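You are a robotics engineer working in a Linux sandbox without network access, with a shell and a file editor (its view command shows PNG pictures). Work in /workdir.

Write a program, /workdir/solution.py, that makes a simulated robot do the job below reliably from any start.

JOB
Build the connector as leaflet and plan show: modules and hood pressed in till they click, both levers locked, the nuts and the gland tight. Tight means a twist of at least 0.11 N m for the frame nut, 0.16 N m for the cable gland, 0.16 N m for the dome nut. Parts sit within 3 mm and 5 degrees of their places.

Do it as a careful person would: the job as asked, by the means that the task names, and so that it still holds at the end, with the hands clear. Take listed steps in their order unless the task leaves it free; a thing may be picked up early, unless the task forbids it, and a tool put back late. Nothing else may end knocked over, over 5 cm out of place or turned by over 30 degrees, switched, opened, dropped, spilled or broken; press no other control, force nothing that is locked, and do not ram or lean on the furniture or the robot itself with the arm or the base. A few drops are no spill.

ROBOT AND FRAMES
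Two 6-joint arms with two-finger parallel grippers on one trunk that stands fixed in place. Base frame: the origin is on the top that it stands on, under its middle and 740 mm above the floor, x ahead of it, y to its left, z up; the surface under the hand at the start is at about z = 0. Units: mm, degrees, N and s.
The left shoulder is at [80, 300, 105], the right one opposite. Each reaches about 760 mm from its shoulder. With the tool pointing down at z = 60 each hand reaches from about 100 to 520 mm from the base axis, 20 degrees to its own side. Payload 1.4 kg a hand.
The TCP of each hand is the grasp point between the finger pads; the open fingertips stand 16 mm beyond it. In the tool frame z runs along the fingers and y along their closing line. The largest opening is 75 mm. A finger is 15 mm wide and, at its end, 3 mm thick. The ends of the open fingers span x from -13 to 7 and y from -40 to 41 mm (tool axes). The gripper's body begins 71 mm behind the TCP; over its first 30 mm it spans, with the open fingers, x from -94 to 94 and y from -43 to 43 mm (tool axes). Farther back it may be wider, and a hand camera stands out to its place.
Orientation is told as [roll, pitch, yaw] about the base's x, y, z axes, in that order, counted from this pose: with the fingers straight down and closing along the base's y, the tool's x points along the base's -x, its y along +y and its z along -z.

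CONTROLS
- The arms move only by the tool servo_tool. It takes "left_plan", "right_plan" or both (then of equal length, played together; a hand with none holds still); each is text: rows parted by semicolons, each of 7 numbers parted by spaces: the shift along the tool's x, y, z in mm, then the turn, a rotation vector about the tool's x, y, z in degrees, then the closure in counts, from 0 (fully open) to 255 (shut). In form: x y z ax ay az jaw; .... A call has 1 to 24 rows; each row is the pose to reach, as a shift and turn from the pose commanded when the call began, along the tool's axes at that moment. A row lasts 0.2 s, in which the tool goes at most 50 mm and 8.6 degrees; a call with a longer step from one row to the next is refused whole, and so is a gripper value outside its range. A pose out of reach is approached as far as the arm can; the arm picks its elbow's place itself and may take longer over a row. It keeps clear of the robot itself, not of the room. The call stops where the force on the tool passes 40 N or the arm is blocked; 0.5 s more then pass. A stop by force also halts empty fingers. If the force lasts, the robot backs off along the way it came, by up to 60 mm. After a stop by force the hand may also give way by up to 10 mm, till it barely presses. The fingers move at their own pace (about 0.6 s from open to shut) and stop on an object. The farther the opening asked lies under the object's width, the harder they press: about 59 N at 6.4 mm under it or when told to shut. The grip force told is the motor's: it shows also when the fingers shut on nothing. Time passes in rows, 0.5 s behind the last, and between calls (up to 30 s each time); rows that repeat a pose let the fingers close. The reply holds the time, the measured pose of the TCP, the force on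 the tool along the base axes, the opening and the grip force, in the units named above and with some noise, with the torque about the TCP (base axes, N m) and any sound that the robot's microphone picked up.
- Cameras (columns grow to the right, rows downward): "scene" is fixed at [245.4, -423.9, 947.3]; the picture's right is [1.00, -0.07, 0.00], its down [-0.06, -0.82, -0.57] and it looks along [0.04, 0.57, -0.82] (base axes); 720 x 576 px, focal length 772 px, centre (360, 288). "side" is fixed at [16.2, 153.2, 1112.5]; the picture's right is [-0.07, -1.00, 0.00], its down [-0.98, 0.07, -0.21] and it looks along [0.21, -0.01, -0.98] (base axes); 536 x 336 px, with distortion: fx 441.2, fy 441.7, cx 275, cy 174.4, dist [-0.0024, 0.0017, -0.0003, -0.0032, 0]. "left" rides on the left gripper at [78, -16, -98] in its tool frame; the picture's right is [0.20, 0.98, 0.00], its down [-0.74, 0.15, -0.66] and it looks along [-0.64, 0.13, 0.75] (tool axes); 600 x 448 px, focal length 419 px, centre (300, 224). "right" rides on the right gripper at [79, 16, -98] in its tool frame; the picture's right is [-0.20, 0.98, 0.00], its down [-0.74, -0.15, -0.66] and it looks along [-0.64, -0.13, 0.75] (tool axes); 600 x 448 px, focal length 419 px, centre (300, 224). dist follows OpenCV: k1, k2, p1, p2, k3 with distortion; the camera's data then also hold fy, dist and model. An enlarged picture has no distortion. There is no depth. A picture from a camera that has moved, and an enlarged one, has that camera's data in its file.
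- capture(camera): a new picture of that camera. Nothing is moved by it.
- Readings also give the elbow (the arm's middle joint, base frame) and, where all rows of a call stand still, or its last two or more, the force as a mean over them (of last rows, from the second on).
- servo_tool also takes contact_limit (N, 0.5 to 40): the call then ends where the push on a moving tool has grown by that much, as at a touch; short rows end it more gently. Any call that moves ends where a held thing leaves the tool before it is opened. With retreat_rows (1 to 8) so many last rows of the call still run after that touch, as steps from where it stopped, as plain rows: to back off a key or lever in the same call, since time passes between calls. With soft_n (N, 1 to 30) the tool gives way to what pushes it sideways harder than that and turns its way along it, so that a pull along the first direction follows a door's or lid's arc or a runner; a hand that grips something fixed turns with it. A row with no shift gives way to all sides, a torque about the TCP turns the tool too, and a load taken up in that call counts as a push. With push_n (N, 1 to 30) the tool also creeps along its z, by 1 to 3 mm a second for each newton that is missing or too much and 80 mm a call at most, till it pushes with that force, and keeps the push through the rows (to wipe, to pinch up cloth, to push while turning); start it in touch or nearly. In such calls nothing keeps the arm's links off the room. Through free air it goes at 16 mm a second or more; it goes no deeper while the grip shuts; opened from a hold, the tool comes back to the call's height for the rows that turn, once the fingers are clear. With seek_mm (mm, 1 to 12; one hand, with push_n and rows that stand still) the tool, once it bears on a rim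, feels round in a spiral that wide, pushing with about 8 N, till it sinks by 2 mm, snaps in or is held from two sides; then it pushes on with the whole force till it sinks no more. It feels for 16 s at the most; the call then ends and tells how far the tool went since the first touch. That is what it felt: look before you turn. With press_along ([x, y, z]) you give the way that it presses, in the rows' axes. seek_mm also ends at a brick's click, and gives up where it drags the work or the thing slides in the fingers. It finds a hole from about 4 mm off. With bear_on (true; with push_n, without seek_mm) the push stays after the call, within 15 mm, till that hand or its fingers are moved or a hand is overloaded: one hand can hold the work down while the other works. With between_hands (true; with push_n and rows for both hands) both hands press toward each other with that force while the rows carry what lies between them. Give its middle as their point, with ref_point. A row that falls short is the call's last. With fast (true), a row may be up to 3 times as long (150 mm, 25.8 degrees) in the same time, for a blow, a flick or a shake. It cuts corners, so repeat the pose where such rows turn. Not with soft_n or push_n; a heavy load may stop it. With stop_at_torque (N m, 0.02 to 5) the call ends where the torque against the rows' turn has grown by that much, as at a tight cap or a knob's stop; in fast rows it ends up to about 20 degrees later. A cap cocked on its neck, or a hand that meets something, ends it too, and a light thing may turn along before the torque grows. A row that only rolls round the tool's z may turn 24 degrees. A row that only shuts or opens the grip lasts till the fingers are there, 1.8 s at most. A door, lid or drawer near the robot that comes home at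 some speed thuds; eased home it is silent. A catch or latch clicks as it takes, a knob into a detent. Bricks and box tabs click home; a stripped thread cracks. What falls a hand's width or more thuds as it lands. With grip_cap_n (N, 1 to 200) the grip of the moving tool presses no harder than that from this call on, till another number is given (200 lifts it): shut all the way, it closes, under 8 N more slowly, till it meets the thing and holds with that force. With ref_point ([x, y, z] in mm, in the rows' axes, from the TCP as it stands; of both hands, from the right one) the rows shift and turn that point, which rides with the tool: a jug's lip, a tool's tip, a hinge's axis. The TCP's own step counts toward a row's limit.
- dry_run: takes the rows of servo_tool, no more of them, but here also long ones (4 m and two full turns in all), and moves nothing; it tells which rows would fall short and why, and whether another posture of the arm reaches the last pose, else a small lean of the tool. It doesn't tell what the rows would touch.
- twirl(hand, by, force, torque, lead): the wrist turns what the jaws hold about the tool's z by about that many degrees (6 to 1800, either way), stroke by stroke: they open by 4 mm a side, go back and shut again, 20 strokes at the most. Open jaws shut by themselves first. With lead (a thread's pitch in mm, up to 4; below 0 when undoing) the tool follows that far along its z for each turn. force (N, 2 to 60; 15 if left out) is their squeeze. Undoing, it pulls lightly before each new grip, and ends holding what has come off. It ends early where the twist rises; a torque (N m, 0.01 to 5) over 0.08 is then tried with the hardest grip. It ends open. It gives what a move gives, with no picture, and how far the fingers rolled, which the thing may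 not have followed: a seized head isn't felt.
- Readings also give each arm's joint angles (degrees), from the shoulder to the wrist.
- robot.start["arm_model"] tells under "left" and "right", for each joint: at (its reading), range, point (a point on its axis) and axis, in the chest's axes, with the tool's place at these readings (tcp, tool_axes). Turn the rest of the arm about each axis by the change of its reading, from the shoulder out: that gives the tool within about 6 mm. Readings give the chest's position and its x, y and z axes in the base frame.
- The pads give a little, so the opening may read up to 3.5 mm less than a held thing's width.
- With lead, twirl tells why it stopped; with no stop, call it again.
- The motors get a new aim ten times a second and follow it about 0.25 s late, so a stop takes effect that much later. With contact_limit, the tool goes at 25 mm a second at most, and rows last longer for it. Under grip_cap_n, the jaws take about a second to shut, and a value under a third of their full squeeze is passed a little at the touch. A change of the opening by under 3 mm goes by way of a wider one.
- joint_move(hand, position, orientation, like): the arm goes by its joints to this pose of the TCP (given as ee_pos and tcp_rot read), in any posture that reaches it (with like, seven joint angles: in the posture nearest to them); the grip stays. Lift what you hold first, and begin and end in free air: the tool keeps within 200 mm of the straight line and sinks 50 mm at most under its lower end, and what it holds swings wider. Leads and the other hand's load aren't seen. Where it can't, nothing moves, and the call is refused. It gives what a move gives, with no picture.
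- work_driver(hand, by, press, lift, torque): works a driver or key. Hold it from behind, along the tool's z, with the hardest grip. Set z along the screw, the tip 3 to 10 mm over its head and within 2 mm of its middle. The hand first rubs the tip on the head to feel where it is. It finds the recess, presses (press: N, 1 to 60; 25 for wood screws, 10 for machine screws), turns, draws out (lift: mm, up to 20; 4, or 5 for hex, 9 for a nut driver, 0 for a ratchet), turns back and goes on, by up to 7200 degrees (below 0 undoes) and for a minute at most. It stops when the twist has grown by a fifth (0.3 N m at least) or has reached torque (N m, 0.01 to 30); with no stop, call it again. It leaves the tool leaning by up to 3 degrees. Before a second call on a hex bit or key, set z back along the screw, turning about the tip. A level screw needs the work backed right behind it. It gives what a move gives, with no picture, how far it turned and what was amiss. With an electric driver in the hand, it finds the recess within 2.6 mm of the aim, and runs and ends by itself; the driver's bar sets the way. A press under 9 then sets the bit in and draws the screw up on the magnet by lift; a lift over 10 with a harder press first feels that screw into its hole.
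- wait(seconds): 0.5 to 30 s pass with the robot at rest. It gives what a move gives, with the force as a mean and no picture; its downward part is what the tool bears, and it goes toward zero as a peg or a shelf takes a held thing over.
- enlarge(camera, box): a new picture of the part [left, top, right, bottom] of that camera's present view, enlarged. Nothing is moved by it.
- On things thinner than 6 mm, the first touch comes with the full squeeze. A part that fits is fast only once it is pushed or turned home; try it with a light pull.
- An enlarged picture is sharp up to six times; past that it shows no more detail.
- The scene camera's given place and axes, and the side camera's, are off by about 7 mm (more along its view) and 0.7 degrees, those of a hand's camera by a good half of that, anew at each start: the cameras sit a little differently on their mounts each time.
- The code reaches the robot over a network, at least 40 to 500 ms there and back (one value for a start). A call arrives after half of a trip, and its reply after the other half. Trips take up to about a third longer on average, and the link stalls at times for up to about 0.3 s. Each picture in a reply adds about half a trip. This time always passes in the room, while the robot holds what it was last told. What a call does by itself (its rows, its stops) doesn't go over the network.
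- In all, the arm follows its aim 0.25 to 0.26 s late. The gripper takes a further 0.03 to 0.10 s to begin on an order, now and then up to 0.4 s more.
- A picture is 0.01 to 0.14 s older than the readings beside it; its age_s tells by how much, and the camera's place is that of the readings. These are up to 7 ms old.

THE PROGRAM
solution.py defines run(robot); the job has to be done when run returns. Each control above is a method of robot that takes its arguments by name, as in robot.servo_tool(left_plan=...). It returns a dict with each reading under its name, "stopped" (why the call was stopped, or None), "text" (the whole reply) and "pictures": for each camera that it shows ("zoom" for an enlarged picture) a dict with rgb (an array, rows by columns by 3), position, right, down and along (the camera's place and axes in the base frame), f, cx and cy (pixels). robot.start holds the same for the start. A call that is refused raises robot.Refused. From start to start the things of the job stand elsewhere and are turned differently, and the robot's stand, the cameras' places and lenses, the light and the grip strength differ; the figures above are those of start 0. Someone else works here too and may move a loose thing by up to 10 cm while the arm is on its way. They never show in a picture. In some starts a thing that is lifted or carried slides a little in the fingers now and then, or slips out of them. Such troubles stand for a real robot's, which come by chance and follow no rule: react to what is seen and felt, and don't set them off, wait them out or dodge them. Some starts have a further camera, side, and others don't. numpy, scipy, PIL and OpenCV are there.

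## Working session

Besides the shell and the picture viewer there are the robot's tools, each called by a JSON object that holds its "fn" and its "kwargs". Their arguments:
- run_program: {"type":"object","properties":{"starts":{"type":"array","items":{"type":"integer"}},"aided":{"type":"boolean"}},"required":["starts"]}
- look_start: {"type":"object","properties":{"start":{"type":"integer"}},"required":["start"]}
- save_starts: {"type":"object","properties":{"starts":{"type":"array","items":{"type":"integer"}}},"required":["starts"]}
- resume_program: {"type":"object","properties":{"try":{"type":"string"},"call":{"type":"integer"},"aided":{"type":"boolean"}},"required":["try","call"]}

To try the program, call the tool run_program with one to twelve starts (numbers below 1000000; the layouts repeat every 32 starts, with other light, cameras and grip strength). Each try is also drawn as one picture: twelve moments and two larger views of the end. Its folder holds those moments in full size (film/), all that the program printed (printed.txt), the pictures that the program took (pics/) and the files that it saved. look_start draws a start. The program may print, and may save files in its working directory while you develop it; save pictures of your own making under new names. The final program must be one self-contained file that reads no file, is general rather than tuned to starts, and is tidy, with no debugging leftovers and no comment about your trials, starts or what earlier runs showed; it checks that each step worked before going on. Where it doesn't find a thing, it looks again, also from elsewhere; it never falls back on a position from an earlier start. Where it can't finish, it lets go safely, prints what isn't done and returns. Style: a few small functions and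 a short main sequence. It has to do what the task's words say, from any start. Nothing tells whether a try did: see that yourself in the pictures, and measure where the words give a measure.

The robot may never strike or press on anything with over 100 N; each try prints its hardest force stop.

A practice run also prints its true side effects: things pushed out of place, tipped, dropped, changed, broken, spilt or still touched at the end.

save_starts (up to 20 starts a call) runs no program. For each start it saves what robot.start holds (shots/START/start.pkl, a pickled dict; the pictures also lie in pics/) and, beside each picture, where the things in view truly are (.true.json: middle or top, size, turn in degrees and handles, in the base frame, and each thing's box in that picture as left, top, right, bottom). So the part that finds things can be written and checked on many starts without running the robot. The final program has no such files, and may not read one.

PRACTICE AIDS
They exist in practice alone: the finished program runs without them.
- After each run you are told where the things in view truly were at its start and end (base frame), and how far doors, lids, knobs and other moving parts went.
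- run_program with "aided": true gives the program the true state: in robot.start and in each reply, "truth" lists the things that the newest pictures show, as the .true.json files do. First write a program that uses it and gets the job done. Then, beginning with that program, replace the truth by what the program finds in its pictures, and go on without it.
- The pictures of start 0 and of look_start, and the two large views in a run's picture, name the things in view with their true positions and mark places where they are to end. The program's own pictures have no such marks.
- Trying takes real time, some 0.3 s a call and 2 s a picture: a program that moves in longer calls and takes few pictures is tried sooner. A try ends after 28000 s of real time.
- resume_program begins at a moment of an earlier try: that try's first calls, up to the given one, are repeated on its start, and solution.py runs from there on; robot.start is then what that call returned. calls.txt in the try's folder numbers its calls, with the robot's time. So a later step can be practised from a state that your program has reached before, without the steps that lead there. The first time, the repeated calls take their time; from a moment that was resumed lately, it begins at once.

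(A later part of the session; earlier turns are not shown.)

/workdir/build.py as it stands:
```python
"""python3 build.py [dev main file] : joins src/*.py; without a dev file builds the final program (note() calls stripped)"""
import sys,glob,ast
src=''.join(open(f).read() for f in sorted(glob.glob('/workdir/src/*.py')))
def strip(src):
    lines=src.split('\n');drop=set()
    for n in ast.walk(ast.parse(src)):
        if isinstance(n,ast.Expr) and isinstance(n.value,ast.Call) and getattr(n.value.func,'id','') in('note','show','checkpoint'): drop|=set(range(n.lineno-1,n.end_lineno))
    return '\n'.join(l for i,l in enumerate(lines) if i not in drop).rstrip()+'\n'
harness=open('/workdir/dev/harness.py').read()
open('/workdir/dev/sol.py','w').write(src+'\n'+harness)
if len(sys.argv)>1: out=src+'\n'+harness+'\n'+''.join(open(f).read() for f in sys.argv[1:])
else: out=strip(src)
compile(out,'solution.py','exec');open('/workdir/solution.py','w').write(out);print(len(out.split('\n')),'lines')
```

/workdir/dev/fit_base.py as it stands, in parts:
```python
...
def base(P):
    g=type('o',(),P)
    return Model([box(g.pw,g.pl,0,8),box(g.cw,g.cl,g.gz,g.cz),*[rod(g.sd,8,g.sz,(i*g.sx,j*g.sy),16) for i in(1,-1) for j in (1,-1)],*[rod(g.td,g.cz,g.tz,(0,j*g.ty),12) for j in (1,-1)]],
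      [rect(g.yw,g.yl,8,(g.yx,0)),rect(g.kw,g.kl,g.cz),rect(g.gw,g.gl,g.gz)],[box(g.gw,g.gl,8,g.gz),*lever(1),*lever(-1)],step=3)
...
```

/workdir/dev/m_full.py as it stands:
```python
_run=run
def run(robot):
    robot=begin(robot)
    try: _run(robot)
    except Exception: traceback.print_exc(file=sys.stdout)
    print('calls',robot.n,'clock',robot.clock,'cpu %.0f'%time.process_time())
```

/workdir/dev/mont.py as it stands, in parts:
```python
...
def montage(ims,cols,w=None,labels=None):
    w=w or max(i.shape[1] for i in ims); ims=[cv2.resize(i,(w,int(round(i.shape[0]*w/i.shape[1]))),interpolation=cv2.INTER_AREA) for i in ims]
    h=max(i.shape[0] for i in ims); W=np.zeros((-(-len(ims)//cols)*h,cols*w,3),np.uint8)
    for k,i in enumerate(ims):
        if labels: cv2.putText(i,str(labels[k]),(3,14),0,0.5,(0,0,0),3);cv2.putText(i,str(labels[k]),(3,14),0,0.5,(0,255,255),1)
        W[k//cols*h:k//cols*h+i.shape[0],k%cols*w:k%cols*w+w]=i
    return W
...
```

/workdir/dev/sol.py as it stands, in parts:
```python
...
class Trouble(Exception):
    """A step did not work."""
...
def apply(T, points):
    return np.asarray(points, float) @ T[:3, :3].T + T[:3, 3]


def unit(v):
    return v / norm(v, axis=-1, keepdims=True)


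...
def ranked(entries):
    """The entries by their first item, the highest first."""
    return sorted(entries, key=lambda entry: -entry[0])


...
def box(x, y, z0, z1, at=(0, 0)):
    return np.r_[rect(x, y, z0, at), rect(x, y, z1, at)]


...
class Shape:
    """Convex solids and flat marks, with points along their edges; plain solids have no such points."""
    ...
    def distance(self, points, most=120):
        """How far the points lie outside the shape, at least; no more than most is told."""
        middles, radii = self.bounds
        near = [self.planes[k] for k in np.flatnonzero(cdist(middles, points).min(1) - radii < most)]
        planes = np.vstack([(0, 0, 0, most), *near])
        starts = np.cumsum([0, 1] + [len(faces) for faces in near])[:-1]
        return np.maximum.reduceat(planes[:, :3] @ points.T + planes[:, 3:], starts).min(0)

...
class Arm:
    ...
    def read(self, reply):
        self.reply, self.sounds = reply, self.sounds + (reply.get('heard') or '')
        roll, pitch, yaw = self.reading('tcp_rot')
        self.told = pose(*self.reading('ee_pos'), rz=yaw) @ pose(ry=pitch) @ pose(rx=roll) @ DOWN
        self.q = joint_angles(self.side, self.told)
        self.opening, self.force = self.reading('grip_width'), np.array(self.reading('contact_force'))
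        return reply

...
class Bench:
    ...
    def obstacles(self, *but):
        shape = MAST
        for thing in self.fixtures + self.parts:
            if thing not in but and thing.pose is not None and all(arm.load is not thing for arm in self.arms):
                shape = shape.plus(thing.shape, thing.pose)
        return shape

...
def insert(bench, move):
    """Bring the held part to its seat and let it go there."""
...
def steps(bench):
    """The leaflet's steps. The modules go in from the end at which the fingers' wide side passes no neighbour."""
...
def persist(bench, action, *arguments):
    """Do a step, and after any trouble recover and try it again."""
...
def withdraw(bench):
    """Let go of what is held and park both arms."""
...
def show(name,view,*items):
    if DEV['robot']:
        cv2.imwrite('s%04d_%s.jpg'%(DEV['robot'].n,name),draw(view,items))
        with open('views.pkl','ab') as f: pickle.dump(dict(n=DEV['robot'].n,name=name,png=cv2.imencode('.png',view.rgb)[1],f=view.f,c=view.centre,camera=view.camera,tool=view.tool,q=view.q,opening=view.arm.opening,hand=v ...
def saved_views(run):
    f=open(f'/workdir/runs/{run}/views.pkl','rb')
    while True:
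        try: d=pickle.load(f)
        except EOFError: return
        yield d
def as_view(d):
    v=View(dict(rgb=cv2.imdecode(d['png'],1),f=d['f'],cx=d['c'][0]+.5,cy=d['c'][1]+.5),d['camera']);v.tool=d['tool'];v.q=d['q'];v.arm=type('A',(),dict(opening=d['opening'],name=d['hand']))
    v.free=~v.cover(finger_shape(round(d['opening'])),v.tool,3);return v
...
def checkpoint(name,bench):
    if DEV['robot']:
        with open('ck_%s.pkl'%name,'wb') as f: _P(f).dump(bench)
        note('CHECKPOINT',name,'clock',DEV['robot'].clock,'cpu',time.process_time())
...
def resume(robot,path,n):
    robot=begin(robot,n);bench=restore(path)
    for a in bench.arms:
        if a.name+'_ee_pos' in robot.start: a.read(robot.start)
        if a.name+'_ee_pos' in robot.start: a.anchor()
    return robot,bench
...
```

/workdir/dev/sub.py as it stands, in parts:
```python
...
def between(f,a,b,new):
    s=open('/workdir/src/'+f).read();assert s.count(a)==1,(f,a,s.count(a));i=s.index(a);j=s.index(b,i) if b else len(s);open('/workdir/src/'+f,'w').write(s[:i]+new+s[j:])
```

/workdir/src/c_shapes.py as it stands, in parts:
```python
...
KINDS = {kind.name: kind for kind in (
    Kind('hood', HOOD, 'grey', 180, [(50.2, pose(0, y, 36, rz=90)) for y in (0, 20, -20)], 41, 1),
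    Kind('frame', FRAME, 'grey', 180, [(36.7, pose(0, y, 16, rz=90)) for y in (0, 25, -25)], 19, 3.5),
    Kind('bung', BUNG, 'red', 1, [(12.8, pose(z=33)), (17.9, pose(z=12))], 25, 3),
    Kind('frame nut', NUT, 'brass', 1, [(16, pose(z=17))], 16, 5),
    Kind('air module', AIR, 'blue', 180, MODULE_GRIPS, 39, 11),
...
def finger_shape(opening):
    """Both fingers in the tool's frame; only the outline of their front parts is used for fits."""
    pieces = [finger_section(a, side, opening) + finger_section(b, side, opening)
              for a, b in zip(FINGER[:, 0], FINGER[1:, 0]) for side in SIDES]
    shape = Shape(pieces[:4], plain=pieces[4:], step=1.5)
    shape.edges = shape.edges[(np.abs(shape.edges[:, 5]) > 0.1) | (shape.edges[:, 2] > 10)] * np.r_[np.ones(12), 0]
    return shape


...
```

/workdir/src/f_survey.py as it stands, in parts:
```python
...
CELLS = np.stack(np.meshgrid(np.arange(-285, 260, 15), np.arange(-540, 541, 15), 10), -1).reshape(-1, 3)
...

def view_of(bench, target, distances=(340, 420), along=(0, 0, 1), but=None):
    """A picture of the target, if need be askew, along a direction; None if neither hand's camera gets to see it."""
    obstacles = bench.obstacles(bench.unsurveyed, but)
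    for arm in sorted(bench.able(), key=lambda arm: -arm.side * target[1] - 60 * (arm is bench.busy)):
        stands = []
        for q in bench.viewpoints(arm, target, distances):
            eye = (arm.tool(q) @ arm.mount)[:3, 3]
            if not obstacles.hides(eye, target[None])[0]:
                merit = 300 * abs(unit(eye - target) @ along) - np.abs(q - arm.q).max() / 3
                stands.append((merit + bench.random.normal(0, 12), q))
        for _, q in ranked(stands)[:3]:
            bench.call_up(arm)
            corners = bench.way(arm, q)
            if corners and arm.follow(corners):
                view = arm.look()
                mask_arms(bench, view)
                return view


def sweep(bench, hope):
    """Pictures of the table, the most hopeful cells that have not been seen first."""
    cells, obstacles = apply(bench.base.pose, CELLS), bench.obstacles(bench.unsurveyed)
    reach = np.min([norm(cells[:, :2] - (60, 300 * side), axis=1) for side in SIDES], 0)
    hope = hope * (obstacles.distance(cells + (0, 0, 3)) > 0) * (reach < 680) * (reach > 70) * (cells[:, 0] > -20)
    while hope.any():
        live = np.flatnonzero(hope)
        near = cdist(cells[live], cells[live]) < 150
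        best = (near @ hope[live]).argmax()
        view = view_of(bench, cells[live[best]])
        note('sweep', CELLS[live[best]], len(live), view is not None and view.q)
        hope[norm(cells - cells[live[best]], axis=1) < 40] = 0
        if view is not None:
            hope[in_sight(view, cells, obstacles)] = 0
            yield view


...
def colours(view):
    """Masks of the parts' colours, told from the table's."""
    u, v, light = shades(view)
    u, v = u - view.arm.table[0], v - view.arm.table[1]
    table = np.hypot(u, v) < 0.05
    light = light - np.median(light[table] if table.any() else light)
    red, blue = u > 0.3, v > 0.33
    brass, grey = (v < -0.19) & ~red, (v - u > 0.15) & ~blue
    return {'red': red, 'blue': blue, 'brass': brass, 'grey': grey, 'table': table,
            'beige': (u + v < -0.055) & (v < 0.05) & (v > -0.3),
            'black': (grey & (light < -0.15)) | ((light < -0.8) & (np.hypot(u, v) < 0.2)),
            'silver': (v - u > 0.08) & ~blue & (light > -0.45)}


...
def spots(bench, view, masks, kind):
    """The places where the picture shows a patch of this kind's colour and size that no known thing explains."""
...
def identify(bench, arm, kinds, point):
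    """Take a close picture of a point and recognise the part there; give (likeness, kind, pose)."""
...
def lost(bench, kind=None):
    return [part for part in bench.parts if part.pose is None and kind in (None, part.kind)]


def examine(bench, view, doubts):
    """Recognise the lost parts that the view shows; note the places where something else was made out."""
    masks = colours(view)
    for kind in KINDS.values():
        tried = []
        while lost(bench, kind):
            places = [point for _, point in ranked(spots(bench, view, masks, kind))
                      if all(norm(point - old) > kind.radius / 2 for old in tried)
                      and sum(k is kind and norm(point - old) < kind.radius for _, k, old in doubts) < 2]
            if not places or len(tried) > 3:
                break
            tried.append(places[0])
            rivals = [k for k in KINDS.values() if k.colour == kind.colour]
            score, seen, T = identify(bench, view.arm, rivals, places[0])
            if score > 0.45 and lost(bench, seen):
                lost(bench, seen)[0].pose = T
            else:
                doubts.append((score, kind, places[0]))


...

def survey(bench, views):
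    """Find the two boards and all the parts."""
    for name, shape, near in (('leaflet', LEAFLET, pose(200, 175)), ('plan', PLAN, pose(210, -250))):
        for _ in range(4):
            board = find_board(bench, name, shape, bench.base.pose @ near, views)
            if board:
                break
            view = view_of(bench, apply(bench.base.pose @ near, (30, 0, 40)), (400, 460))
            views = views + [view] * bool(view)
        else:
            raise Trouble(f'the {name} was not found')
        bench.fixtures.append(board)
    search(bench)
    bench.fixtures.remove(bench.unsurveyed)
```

View /workdir/pics/m.png

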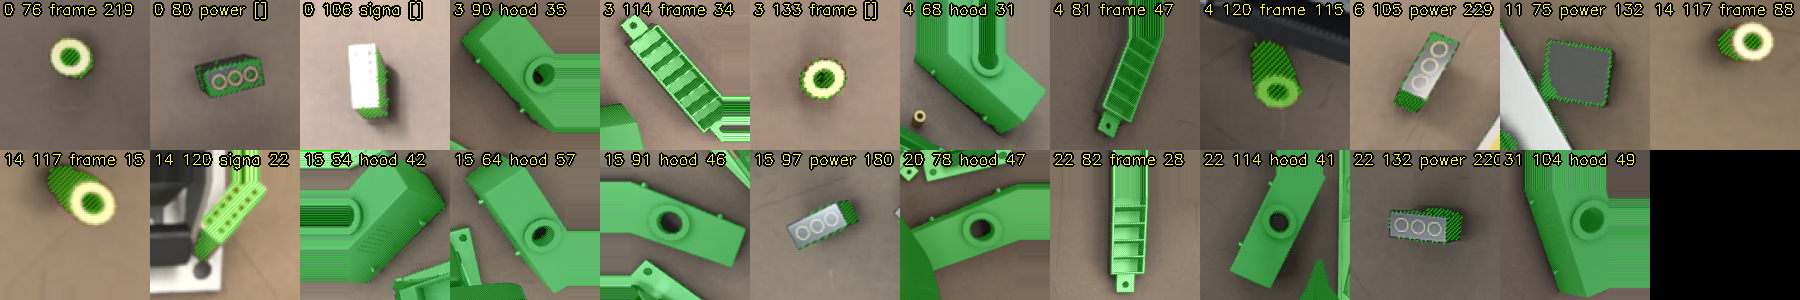

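View /workdir/pics/f.png

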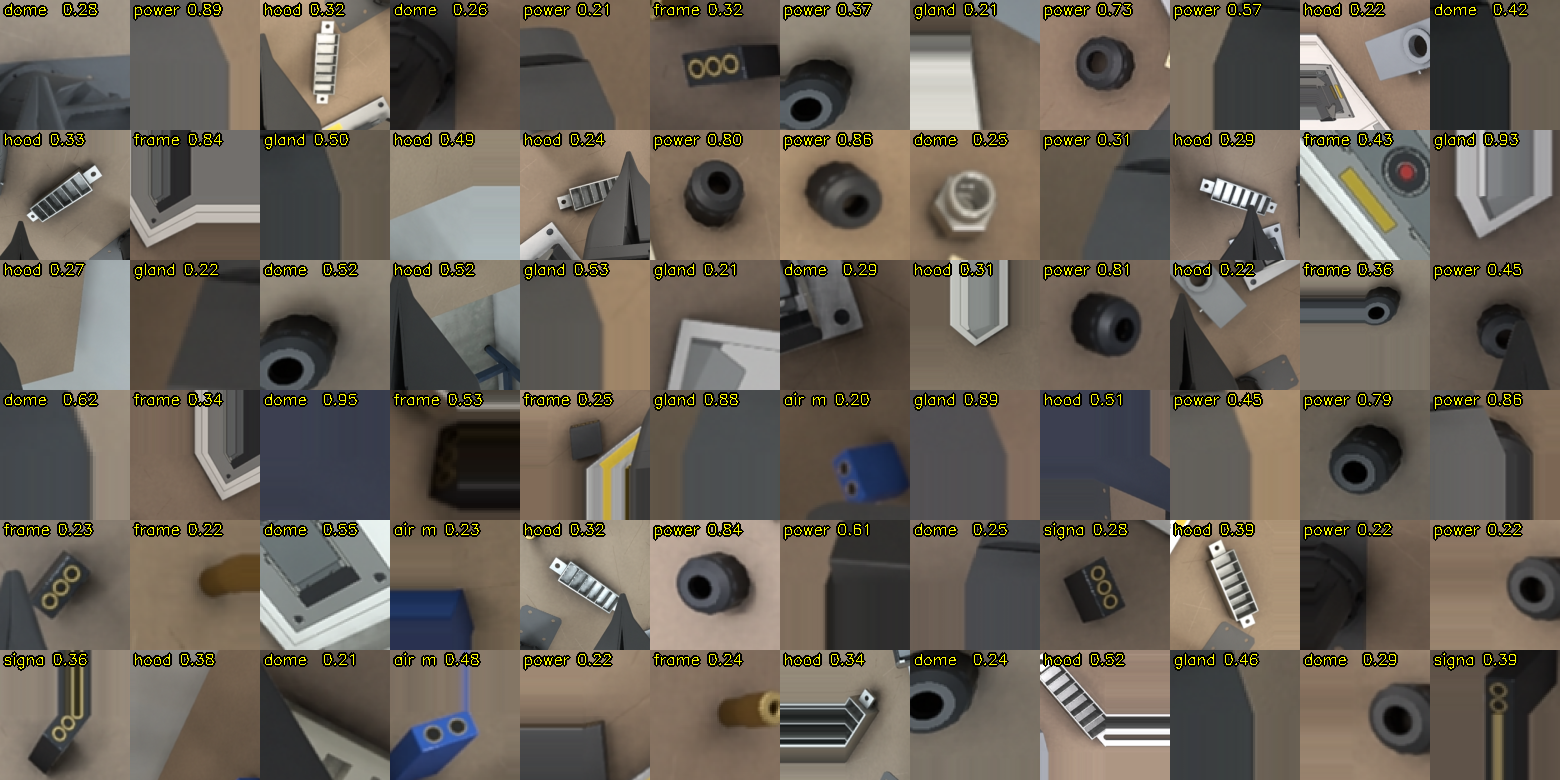

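```bash
cd /workdir && python3 - <<'E'
import sys;sys.path.insert(0,'dev');from sub import *
sub('c_shapes.py',"shape = Shape(pieces[:4], plain=pieces[4:], step=1.5)","shape = Shape(pieces[:4], plain=[*pieces[4:], box(106, 100, -95, -66, (-41, 0))], step=1.5)")
sub('c_shapes.py','''"""Both fingers in the tool's frame;''','''"""Both fingers and the body behind them, in the tool's frame;''')
sub('f_survey.py',"(grey & (light < -0.15))","(grey & (light < 0.1))")
sub('f_survey.py','def sweep(bench, hope):','def sweep(bench, hope, along):')
sub('f_survey.py','view_of(bench, cells[live[best]])','view_of(bench, cells[live[best]], (340, 420), along)')
sub('f_survey.py','''def view_of(bench, target, distances=(340, 420), along=(0, 0, 1), but=None):
    """A picture of the target, if need be askew, along a direction; None if neither hand's camera gets to see it."""''','''def view_of(bench, target, distances, along=(0, 0, 1), but=None):
    """A picture of the target, as nearly along a direction as can be; None if neither camera gets to see it."""''')
between('f_survey.py','def examine(','def survey','''def examine(bench, view, failed):
    """Recognise the lost parts that the view shows; give the finds that are not sure."""
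    masks, unsure = colours(view), []
    for kind in KINDS.values():
        tried = []
        while lost(bench, kind) and len(tried) < 4:
            places = [point for _, point in ranked(spots(bench, view, masks, kind))
                      if all(norm(point - old) > kind.radius for old in tried)
                      and sum(colour == kind.colour and norm(point - old) < kind.radius for colour, old in failed) < 3]
            if not places:
                break
            tried.append(places[0])
            score, seen, T = identify(bench, view.arm, [k for k in KINDS.values() if k.colour == kind.colour], places[0])
            if score > 0.65 and T[2, 2] > 0.98 and lost(bench, seen):
                lost(bench, seen)[0].pose = T
            else:
                failed.append((kind.colour, places[0]))
                unsure += [(score, seen, T)] * (score > 0.3)
    return ranked(unsure)


def inspect(bench, kind, T, least):
    """Take a second look at a find, from near by and along its axis, where its ends can be told apart."""
    middle = apply(T, kind.middle)
    if lost(bench, kind) and bench.obstacles(bench.unsurveyed, bench.table).distance(middle[None])[0] > 2:
        axis = T[:3, 2] + bench.random.normal(0, 0.25, 3)
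        view = view_of(bench, middle, (250 + kind.radius, 320 + kind.radius), unit(axis))
        if view is not None:
            score, _, T = identify(bench, view.arm, [kind], middle)
            if score > least:
                lost(bench, kind)[0].pose = T


def search(bench):
    """Find all lost parts, beginning where they were last seen; look again from elsewhere where that fails."""
    cells = apply(bench.base.pose, CELLS)
    likely = [part.last[:3, 3] for part in lost(bench) if part.last is not None]
    for turn, along in enumerate(((0, 0, 1), (-0.5, 0, 0.87), (0, 0.6, 0.8), (0, -0.6, 0.8))):
        hope, failed = np.exp(-(CELLS[:, 0] / 250) ** 2 - (CELLS[:, 1] / 500) ** 2), []
        for point in likely:
            hope += 100 * np.exp(-(norm(cells - point, axis=1) / 80) ** 2)
        for view in sweep(bench, hope, along) if lost(bench) else ():
            show('sweep', view)
            for _, kind, T in examine(bench, view, failed):
                inspect(bench, kind, T, 0.55 - 0.04 * turn)
            if not lost(bench):
                return
    if lost(bench):
        raise Trouble(f'the {lost(bench)[0].name} was not found')


''')
sub('f_survey.py',", along=(0, 0, 1), but=None):",", along=(0, 0, 1)):")
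sub('f_survey.py',"bench.obstacles(bench.unsurveyed, but)","bench.obstacles(bench.unsurveyed)")
E
python3 build.py dev/m_full.py; python3 dev/t_spots.py; python3 - <<'E'
import sys;sys.path.insert(0,'/workdir/dev')
from zs import *
ims=[]
for d in list(saved_views('037_start2'))[::9][:6]:
    v=as_view(d);im=v.rgb[:,:,::-1].copy();im[~v.free&((np.indices(im.shape[:2]).sum(0)%4)==0)]=(0,255,0);ims.append(im)
cv2.imwrite('pics/m.png',montage(ims,3,400))
E
```

```text
1819 lines
hood [22, 14, 71] [0.46 0.5  0.63] [0.34 0.57]
frame [20, 17, 22] [0.35 0.37 0.42] [0.33 0.86]
bung [16, 16, 3] [0.46 0.49 0.58] [0.21 0.21]
frame nut [46, 41, 14] [0.26 0.57 0.66] [0.27 0.43]
air module [47, 47, 9] [0.21 0.36 0.57] [0.23 0.32]
signal module [37, 35, 40] [0.4  0.48 0.69] [0.26 0.33]
power module [44, 42, 122] [0.22 0.3  0.53] [0.44 0.84]
dome nut [24, 24, 119] [0.64 0.72 0.87] [0.29 0.67]
gland [23, 23, 37] [0.44 0.49 0.64] [0.34 0.86]
```

View /workdir/pics/m.png

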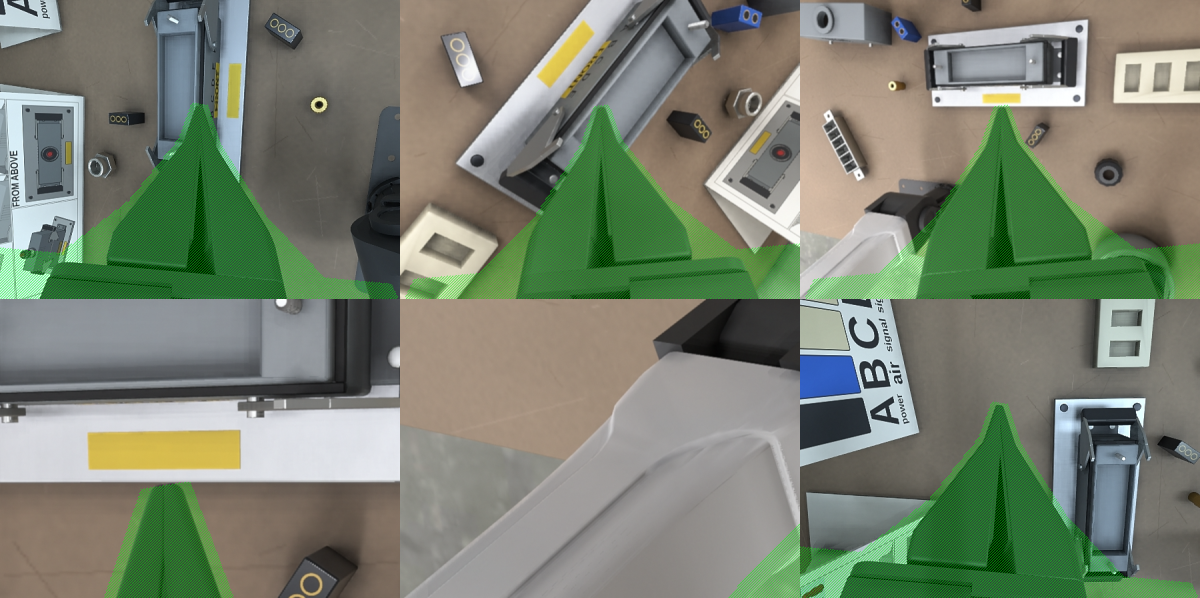

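```bash
cd /workdir && cat > dev/res.py <<'E'
"""python3 dev/res.py run step : build a solution that resumes that run at the checkpoint"""
import sys,glob,re,os
run=glob.glob('/workdir/runs/'+sys.argv[1]+'*')[0];k=sys.argv[2]
n=int(re.search(r'#(\d+) CHECKPOINT '+k,open(run+'/dbg.txt').read()).group(1));last=int(sys.argv[3]) if len(sys.argv)>3 else 99
open('/workdir/dev/m_res.py','w').write(f'''
def run(robot):
    robot,bench=resume(robot,'{run}/ck_{k}.pkl',{n})
    try:
        todo=steps(bench)
        for k in range({int(k)},min({last},len(todo))):
            checkpoint('%02d'%k,bench);persist(bench,*todo[k][1:])
        print('built');withdraw(bench)
    except Exception: traceback.print_exc(file=sys.stdout)
    print('calls',robot.n,'clock',robot.clock,'cpu %.0f'%time.process_time())
''')
os.system('cd /workdir && python3 build.py dev/m_res.py');print(os.path.basename(run),n)
E
```

```text
(no output)
```

{"fn": "run_program", "kwargs": {"starts": [2], "aided": true}}

```text
start 2: the program ran to its end; ended at 120 s after 72 calls; force stops 0; side effects: none; picture: runs/038_start2/film.png
truly, at the start (base frame, mm): module frame middle [154.0, 510.0, 11.0], turned -153.0 degrees; sealing bung middle [360.0, -59.0, 20.0], turned 168.0 degrees; frame nut middle [150.0, 201.0, 13.0], turned -148.0 degrees; frame nut middle [262.0, 372.0, 13.0], turned -77.0 degrees; power module middle [189.0, 132.0, 18.0], turned 57.0 degrees; air module middle [346.0, 340.0, 18.0], turned 125.0 degrees; signal module middle [466.0, -124.0, 18.0], turned -35.0 degrees; signal module middle [343.0, -200.0, 18.0], turned -15.0 degrees; air module middle [371.0, -112.0, 18.0], turned -104.0 degrees; power module middle [381.0, 228.0, 18.0], turned -90.0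 degrees; connector hood middle [363.0, 460.0, 33.0], turned -97.0 degrees; cable gland middle [428.0, 298.0, 16.0], turned 140.0 degrees; dome nut middle [139.0, 35.0, 11.0], turned -68.0 degrees; left locking lever middle [283.0, 279.0, 41.0], turned to 35.0 degrees (shut 0.0, open 35.0); leaflet middle [582.0, 404.0, 133.0], turned -95.0 degrees; right locking lever middle [283.0, 101.0, 41.0], turned to 35.0 degrees (shut 0.0, open 35.0)
truly, at the end (base frame, mm): module frame middle [154.0, 510.0, 11.0], turned -153.0 degrees; sealing bung middle [360.0, -59.0, 20.0], turned 168.0 degrees; frame nut middle [150.0, 201.0, 13.0], turned -148.0 degrees; frame nut middle [262.0, 372.0, 13.0], turned -77.0 degrees; power module middle [189.0, 132.0, 18.0], turned 57.0 degrees; air module middle [346.0, 340.0, 18.0], turned 125.0 degrees; signal module middle [466.0, -124.0, 18.0], turned -35.0 degrees; signal module middle [343.0, -200.0, 18.0], turned -15.0 degrees; air module middle [371.0, -112.0, 18.0], turned -104.0 degrees; power module middle [381.0, 228.0, 18.0], turned -90.0 degrees; connector hood middle [363.0, 460.0, 33.0], turned -97.0 degrees; cable gland middle [428.0, 298.0, 16.0], turned 140.0 degrees; dome nut middle [139.0, 35.0, 11.0], turned -68.0 degrees
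truly, parts that move: left locking lever turns from 0 (shut) to 35 (open) degrees: 35 at the start, 35 to 35 on the way, 35 at the end; right locking lever turns from 0 (shut) to 35 (open) degrees: 35 at the start, 35 to 35 on the way, 35 at the end
Traceback (most recent call last):
  File "solution.py", line 1816, in run
    try: _run(robot)
         ~~~~^^^^^^^
  File "solution.py", line 1719, in run
    survey(bench, calibrate(bench))
    ~~~~~~^^^^^^^^^^^^^^^^^^^^^^^^^
  File "solution.py", line 1162, in survey
    search(bench)
    ~~~~~~^^^^^^^
  File "solution.py", line 1142, in search
    for _, kind, T in examine(bench, view, failed):
                      ~~~~~~~^^^^^^^^^^^^^^^^^^^^^
  File "solution.py", line 1116, in examine
    unsure += [(score, seen, T)] * (score > 0.3)
              ~~~~~~~~~~~~~~~~~~~^~~~~~~~~~~~~~~
TypeError: can't multiply sequence by non-int of type 'numpy.bool'
calls 72 clock 120.4 cpu 21
```

```bash
cd /workdir; grep -v -E 'drive|sighting|lower|stroke|grip ' runs/038_start2/dbg.txt | cut -c1-150 | tail -n +7 | head -230
```

```text
#59 board plan 209.10 0.86 [2.04 1.80] [242.7 -215.2 1.72 -0.18 0.06 7.79]
#63 sweep [0.00 90.0 10.0] 2336 [-9.21 -56.5 125.0 77.5 76.7 109.9]
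#64 identify ['hood', 'frame'] [353.6 451.1 38.7] -> 0.66 hood 1.00
#65 identify ['frame nut'] [146.8 202.5 15.1] -> 0.76 frame nut 1.00
#66 identify ['frame nut'] [259.6 379.1 15.1] -> 1.01 frame nut 1.00
#67 identify ['air module'] [336.7 341.0 21.5] -> 1.13 air module 1.00
#68 identify ['power module', 'dome nut'] [363.8 230.1 21.5] -> 1.15 power module 1.00
#69 identify ['power module', 'dome nut'] [186.6 137.9 21.5] -> 0.91 power module 1.00
#70 identify ['power module', 'dome nut'] [435.0 309.3 13.3] -> 0.14 dome nut 1.00
```

```bash
cd /workdir && ls && ls dev src && wc -l src/*.py && cat src/f_survey.py
```

```text
build.py
dev
kin0.py
pics
runs
shots
solution.py
src
src_old
start0
summ.py
summ2.py
truth_all.pkl
dev:
__pycache__
arm_2left.pkl
arm_5left.pkl
arm_5right.pkl
armerr.py
basefit.pkl
calls.py
calq.py
calstudy.pkl
calstudy.py
calstudy2.py
col.pkl
colstat.py
finger.pkl
fit_base.py
fit_finger.py
fitdims.py
harness.py
joint.pkl
joint.py
kin.py
lag.py
logr.py
m_cal.py
m_full.py
m_sv.py
m_x.py
mont.py
ortho.py
prof.py
rect.py
res.py
sol.py
sub.py
t_board.py
t_look.py
t_mount.py
t_plan.py
t_rec.py
t_spots.py
vis.py
x_lib.py
zs.py

src:
a_geometry.py
b_view.py
c_shapes.py
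d_arm.py
e_bench.py
f_survey.py
g_handle.py
h_build.py
  167 src/a_geometry.py
  139 src/b_view.py
  131 src/c_shapes.py
  203 src/d_arm.py
  257 src/e_bench.py
  266 src/f_survey.py
  202 src/g_handle.py
  364 src/h_build.py
 1729 total
# ---------------------------------------------------------------- finding the loose things

CELLS = np.stack(np.meshgrid(np.arange(-285, 260, 15), np.arange(-540, 541, 15), 10), -1).reshape(-1, 3)


def mask_arms(bench, view):
    """Take the pixels that the arms cover out of the view."""
    mask = np.zeros(view.free.shape, np.uint8)
    for arm in bench.arms:
        hand, links = arm.balls(arm.q)
        balls = links if arm is view.arm else np.vstack([hand + (0, 0, 0, 8), links])
        depths = apply(inv(view.camera), balls[:, :3])[:, 2]
        for at, radius, depth in zip(view.pixels(balls[:, :3]), balls[:, 3], depths):
            if depth > 110:
                cv2.circle(mask, at.round().astype(int).tolist(), int(1.15 * radius * view.f / depth), 1, -1)
    view.free &= mask == 0


def in_sight(view, points, obstacles):
    at = view.pixels(points).round().astype(int)
    ok = (at > 30).all(1) & (at < view.size - 30).all(1) & (norm(points - view.camera[:3, 3], axis=1) < 520)
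    ok[ok] = cv2.erode(view.free.astype(np.uint8), np.ones((31, 31)))[at[ok, 1], at[ok, 0]]
    ok[ok] = ~obstacles.hides(view.camera[:3, 3], points[ok])
    return ok


def view_of(bench, target, distances, along=(0, 0, 1)):
    """A picture of the target, as nearly along a direction as can be; None if neither camera gets to see it."""
    obstacles = bench.obstacles(bench.unsurveyed)
    for arm in sorted(bench.able(), key=lambda arm: -arm.side * target[1] - 60 * (arm is bench.busy)):
        stands = []
        for q in bench.viewpoints(arm, target, distances):
            eye = (arm.tool(q) @ arm.mount)[:3, 3]
            if not obstacles.hides(eye, target[None])[0]:
                merit = 300 * abs(unit(eye - target) @ along) - np.abs(q - arm.q).max() / 3
                stands.append((merit + bench.random.normal(0, 12), q))
        for _, q in ranked(stands)[:3]:
            bench.call_up(arm)
            corners = bench.way(arm, q)
            if corners and arm.follow(corners):
                view = arm.look()
                mask_arms(bench, view)
                return view


def sweep(bench, hope, along):
    """Pictures of the table, the most hopeful cells that have not been seen first."""
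    cells, obstacles = apply(bench.base.pose, CELLS), bench.obstacles(bench.unsurveyed)
    reach = np.min([norm(cells[:, :2] - (60, 300 * side), axis=1) for side in SIDES], 0)
    hope = hope * (obstacles.distance(cells + (0, 0, 3)) > 0) * (reach < 680) * (reach > 70) * (cells[:, 0] > -20)
    while hope.any():
        live = np.flatnonzero(hope)
        near = cdist(cells[live], cells[live]) < 150
        best = (near @ hope[live]).argmax()
        view = view_of(bench, cells[live[best]], (340, 420), along)
        note('sweep', CELLS[live[best]], len(live), view is not None and view.q)
        hope[norm(cells - cells[live[best]], axis=1) < 40] = 0
        if view is not None:
            hope[in_sight(view, cells, obstacles)] = 0
            yield view


def shades(view):
    """Each pixel's redness, blueness and brightness, as logarithms."""
    r, g, b = cv2.split(np.log(cv2.GaussianBlur(view.rgb, (0, 0), 0.8) + np.float32(6)))
    return r - g, b - g, g


def table_shade(views):
    """The table's redness and blueness in these pictures of one camera."""
    found = np.hstack([np.array(shades(view))[:2, ::8, ::8][:, view.free[::8, ::8]] for view in views])
    return np.median(found[:, found[0] - found[1] > 0.1], axis=1)


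def colours(view):
    """Masks of the parts' colours, told from the table's."""
    u, v, light = shades(view)
    u, v = u - view.arm.table[0], v - view.arm.table[1]
    table = np.hypot(u, v) < 0.05
    light = light - np.median(light[table] if table.any() else light)
    red, blue = u > 0.3, v > 0.33
    brass, grey = (v < -0.19) & ~red, (v - u > 0.15) & ~blue
    return {'red': red, 'blue': blue, 'brass': brass, 'grey': grey, 'table': table,
            'beige': (u + v < -0.055) & (v < 0.05) & (v > -0.3),
            'black': (grey & (light < 0.1)) | ((light < -0.8) & (np.hypot(u, v) < 0.2)),
            'silver': (v - u > 0.08) & ~blue & (light > -0.45)}


def find_board(bench, name, shape, near, views):
    """Find a board that stands near a place, as a white face with table before and beside it."""
    face = shape.solids[0][:4]
    rim = np.vstack([np.linspace(a, b, 12) for a, b in zip(face, np.roll(face, -1, 0))])
    outward = 10 * unit(rim - face.mean(0))
    points = np.vstack([rim - outward, (rim + outward).clip((-999, -999, 0), 999)])
    places = [near @ pose(x, y, rz=yaw)
              for x, y, yaw in product(range(-80, 81, 10), range(-130, 131, 13), range(-28, 29, 4))]
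    spots, scores = np.array([apply(T, points) for T in places]), 0
    for view in views:
        masks = colours(view)
        sign = np.pad((masks['silver'] * 1.0 - 2 * masks['table']) * view.free, 1)
        u, v = np.moveaxis(np.int32(view.pixels(spots) + 1.5).clip(0, view.size + 1), 2, 0)
        scores += sign[v, u][:, :len(rim)].sum(1) - sign[v, u][:, len(rim):].clip(-1, 0.3).sum(1)
    T, best = places[np.argmax(scores)], 0
    prior = leeway((8, 8, 2, 0.5, 0.5, 2))
    for view in views:
        fitted, share, info = view.fit(shape, T, prior, (12, 8, 6, 4, 3, 2))
        if share > 0.4:
            T, prior, best = fitted, prior + 0.02 * info, max(best, share)
    spread = np.sqrt(np.diag(inv(prior)))[:2]
    note('board', name, max(scores), best, spread, gap(bench.base.pose, T))
    return Thing(name, shape, upright(T) @ pose(-4)) if spread.max() < 4 else None


def floors(bench, view, pixel, kind):
    """The heights of the level surfaces on which a part that is seen at the pixel may rest."""
    heights = [0]
    for thing, (x, y, z) in ((bench.base, PLATE), (bench.holder, HOLDER_SIZE)):
        at = apply(inv(thing.pose), view.ground(pixel, z + kind.middle[2]))
        if abs(at[0]) < x / 2 + 4 and abs(at[1]) < y / 2 + 4:
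            heights.append(z)
    return heights


def likeness(view, masks, kind, T, share):
    """How well a part at T explains the picture's edges and colours; near 1 for the true one."""
    whole = view.cover(kind.shape, T, 1)
    shown, near = whole & view.free, np.zeros(whole.shape, np.uint8)
    if shown.sum() < 0.5 * whole.sum() + 1:
        return 0
    for at in view.samples(kind.shape.outline(apply(inv(T), view.eye)), T)[1].round().astype(int).tolist():
        cv2.circle(near, at, round(1 + 0.8 * view.f / norm(T[:3, 3] - view.eye)), 1, -1)
    energy = (view.slopes[0][shown] + view.slopes[2][shown]).clip(10, 200) - 9.9
    explained = energy @ near[shown] / energy.sum()
    return 1.4 * share * explained ** 0.5 * min(1, 0.2 + masks[kind.colour][shown].mean() / 0.6)


def recognise(bench, view, kinds, point, reach):
    """The kind and pose that explain best what is seen near a point: (likeness, kind, pose)."""
    pixel, masks, found = view.pixels(point), colours(view), [(0, None, None)]
    small = view.shrunk(max(1, round(view.f / norm(point - view.eye) / 1.6)))

    def best_guesses(kind, rests):
        slid = []
        for rest, floor in product(rests, floors(bench, view, pixel, kind)):
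            at = view.ground(pixel, floor + apply(rest, kind.middle)[2])
            yaws = np.arange(0, kind.period if abs(rest[2, 2]) > 0.99 else 360, min(12, 400 / kind.radius))
            slid += ranked(small.slide(kind.shape, pose(*at[:2], floor, rz=yaw) @ rest, reach) for yaw in yaws)[:3]
        return [T for _, T in ranked(slid)[:6]]

    def weigh(kind, guesses, sigmas, doubt):
        for T in guesses:
            T, share, _ = view.fit(kind.shape, T, leeway(sigmas, T), (12, 8, 6, 4, 3, 2, 2))
            found.append((likeness(view, masks, kind, T, share) * (1 - doubt - 0.02 * (1 - T[2, 2])), kind, T))

    for kind in kinds:
        weigh(kind, best_guesses(kind, kind.rests[:1 if kind.radius > 50 else 4]), (6, 6, 2.5, 1.5, 1.5, 8), 0)
    score, kind, T = ranked(found)[0]
    if 0.2 < score < 0.8:
        weigh(kind, [T] + best_guesses(kind, kind.slants + kind.rests[1:]), (6, 6, 6, 12, 12, 12), 0.12)
    return ranked(found)[0]


def spots(bench, view, masks, kind):
    """The places where the picture shows a patch of this kind's colour and size that no known thing explains."""
    mask = masks[kind.colour] & view.free
    if kind.colour in ('grey', 'silver', 'black'):
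        mask &= ~view.cover(MAST, grow=7) & ~view.cover(FEET, grow=7)
    for thing in bench.fixtures + bench.parts:
        if thing.pose is not None and thing.shape not in (TABLE, WALLS, UNSURVEYED):
            shape = HOUSING if thing is bench.base and kind.colour not in ('grey', 'silver') else thing.shape
            if thing is not bench.holder or kind.colour in ('beige', 'brass', 'silver', 'grey'):
                mask &= ~view.cover(shape, thing.pose, 5)
    _, labels, stats, middles = cv2.connectedComponentsWithStats(np.uint8(mask))
    for k in 1 + np.flatnonzero(stats[1:, 4] > 25):
        size = kind.radius * view.f / norm(view.ground(middles[k]) - view.eye)
        if 0.25 < stats[k, 4] / size ** 2 < 9:
            density = cv2.GaussianBlur(np.float32(labels == k)[::3, ::3], (0, 0), size / 6)
            while density.max() > 0.2:
                peak, at = cv2.minMaxLoc(density)[1::2]
                cv2.circle(density, at, int(size / 2) + 1, 0, -1)
                point = view.ground(3 * np.array(at), 1.2 * kind.middle[2])
                if point[0] > -10 and (np.abs(apply(inv(bench.base.pose), point))[:2] < (350, 620)).all():
                    yield peak, point


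def identify(bench, arm, kinds, point):
    """Take a close picture of a point and recognise the part there; give (likeness, kind, pose)."""
    radius = max(kind.radius for kind in kinds)
    view = arm.look(point, radius + 25)
    mask_arms(bench, view)
    view.hiders = bench.obstacles(bench.unsurveyed)
    score, kind, T = recognise(bench, view, kinds, point, 6 + radius / 4)
    note('identify', [k.name for k in kinds], point, '->', score, kind and kind.name, kind and T[2, 2])
    show('identify', view, (kind and kind.shape, T))
    return score, kind, T


def lost(bench, kind=None):
    return [part for part in bench.parts if part.pose is None and kind in (None, part.kind)]


def examine(bench, view, failed):
    """Recognise the lost parts that the view shows; give the finds that are not sure."""
    masks, unsure = colours(view), []
    for kind in KINDS.values():
        tried = []
        while lost(bench, kind) and len(tried) < 4:
            places = [point for _, point in ranked(spots(bench, view, masks, kind))
                      if all(norm(point - old) > kind.radius for old in tried)
                      and sum(colour == kind.colour and norm(point - old) < kind.radius for colour, old in failed) < 3]
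            if not places:
                break
            tried.append(places[0])
            score, seen, T = identify(bench, view.arm, [k for k in KINDS.values() if k.colour == kind.colour], places[0])
            if score > 0.65 and T[2, 2] > 0.98 and lost(bench, seen):
                lost(bench, seen)[0].pose = T
            else:
                failed.append((kind.colour, places[0]))
                unsure += [(score, seen, T)] * (score > 0.3)
    return ranked(unsure)


def inspect(bench, kind, T, least):
    """Take a second look at a find, from near by and along its axis, where its ends can be told apart."""
    middle = apply(T, kind.middle)
    if lost(bench, kind) and bench.obstacles(bench.unsurveyed, bench.table).distance(middle[None])[0] > 2:
        axis = T[:3, 2] + bench.random.normal(0, 0.25, 3)
        view = view_of(bench, middle, (250 + kind.radius, 320 + kind.radius), unit(axis))
        if view is not None:
            score, _, T = identify(bench, view.arm, [kind], middle)
            if score > least:
                lost(bench, kind)[0].pose = T


def search(bench):
    """Find all lost parts, beginning where they were last seen; look again from elsewhere where that fails."""
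    cells = apply(bench.base.pose, CELLS)
    likely = [part.last[:3, 3] for part in lost(bench) if part.last is not None]
    for turn, along in enumerate(((0, 0, 1), (-0.5, 0, 0.87), (0, 0.6, 0.8), (0, -0.6, 0.8))):
        hope, failed = np.exp(-(CELLS[:, 0] / 250) ** 2 - (CELLS[:, 1] / 500) ** 2), []
        for point in likely:
            hope += 100 * np.exp(-(norm(cells - point, axis=1) / 80) ** 2)
        for view in sweep(bench, hope, along) if lost(bench) else ():
            show('sweep', view)
            for _, kind, T in examine(bench, view, failed):
                inspect(bench, kind, T, 0.55 - 0.04 * turn)
            if not lost(bench):
                return
    if lost(bench):
        raise Trouble(f'the {lost(bench)[0].name} was not found')


def survey(bench, views):
    """Find the two boards and all the parts."""
    for name, shape, near in (('leaflet', LEAFLET, pose(200, 175)), ('plan', PLAN, pose(210, -250))):
        for _ in range(4):
            board = find_board(bench, name, shape, bench.base.pose @ near, views)
            if board:
                break
            view = view_of(bench, apply(bench.base.pose @ near, (30, 0, 40)), (400, 460))
            views = views + [view] * bool(view)
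        else:
            raise Trouble(f'the {name} was not found')
        bench.fixtures.append(board)
    search(bench)
    bench.fixtures.remove(bench.unsurveyed)
```

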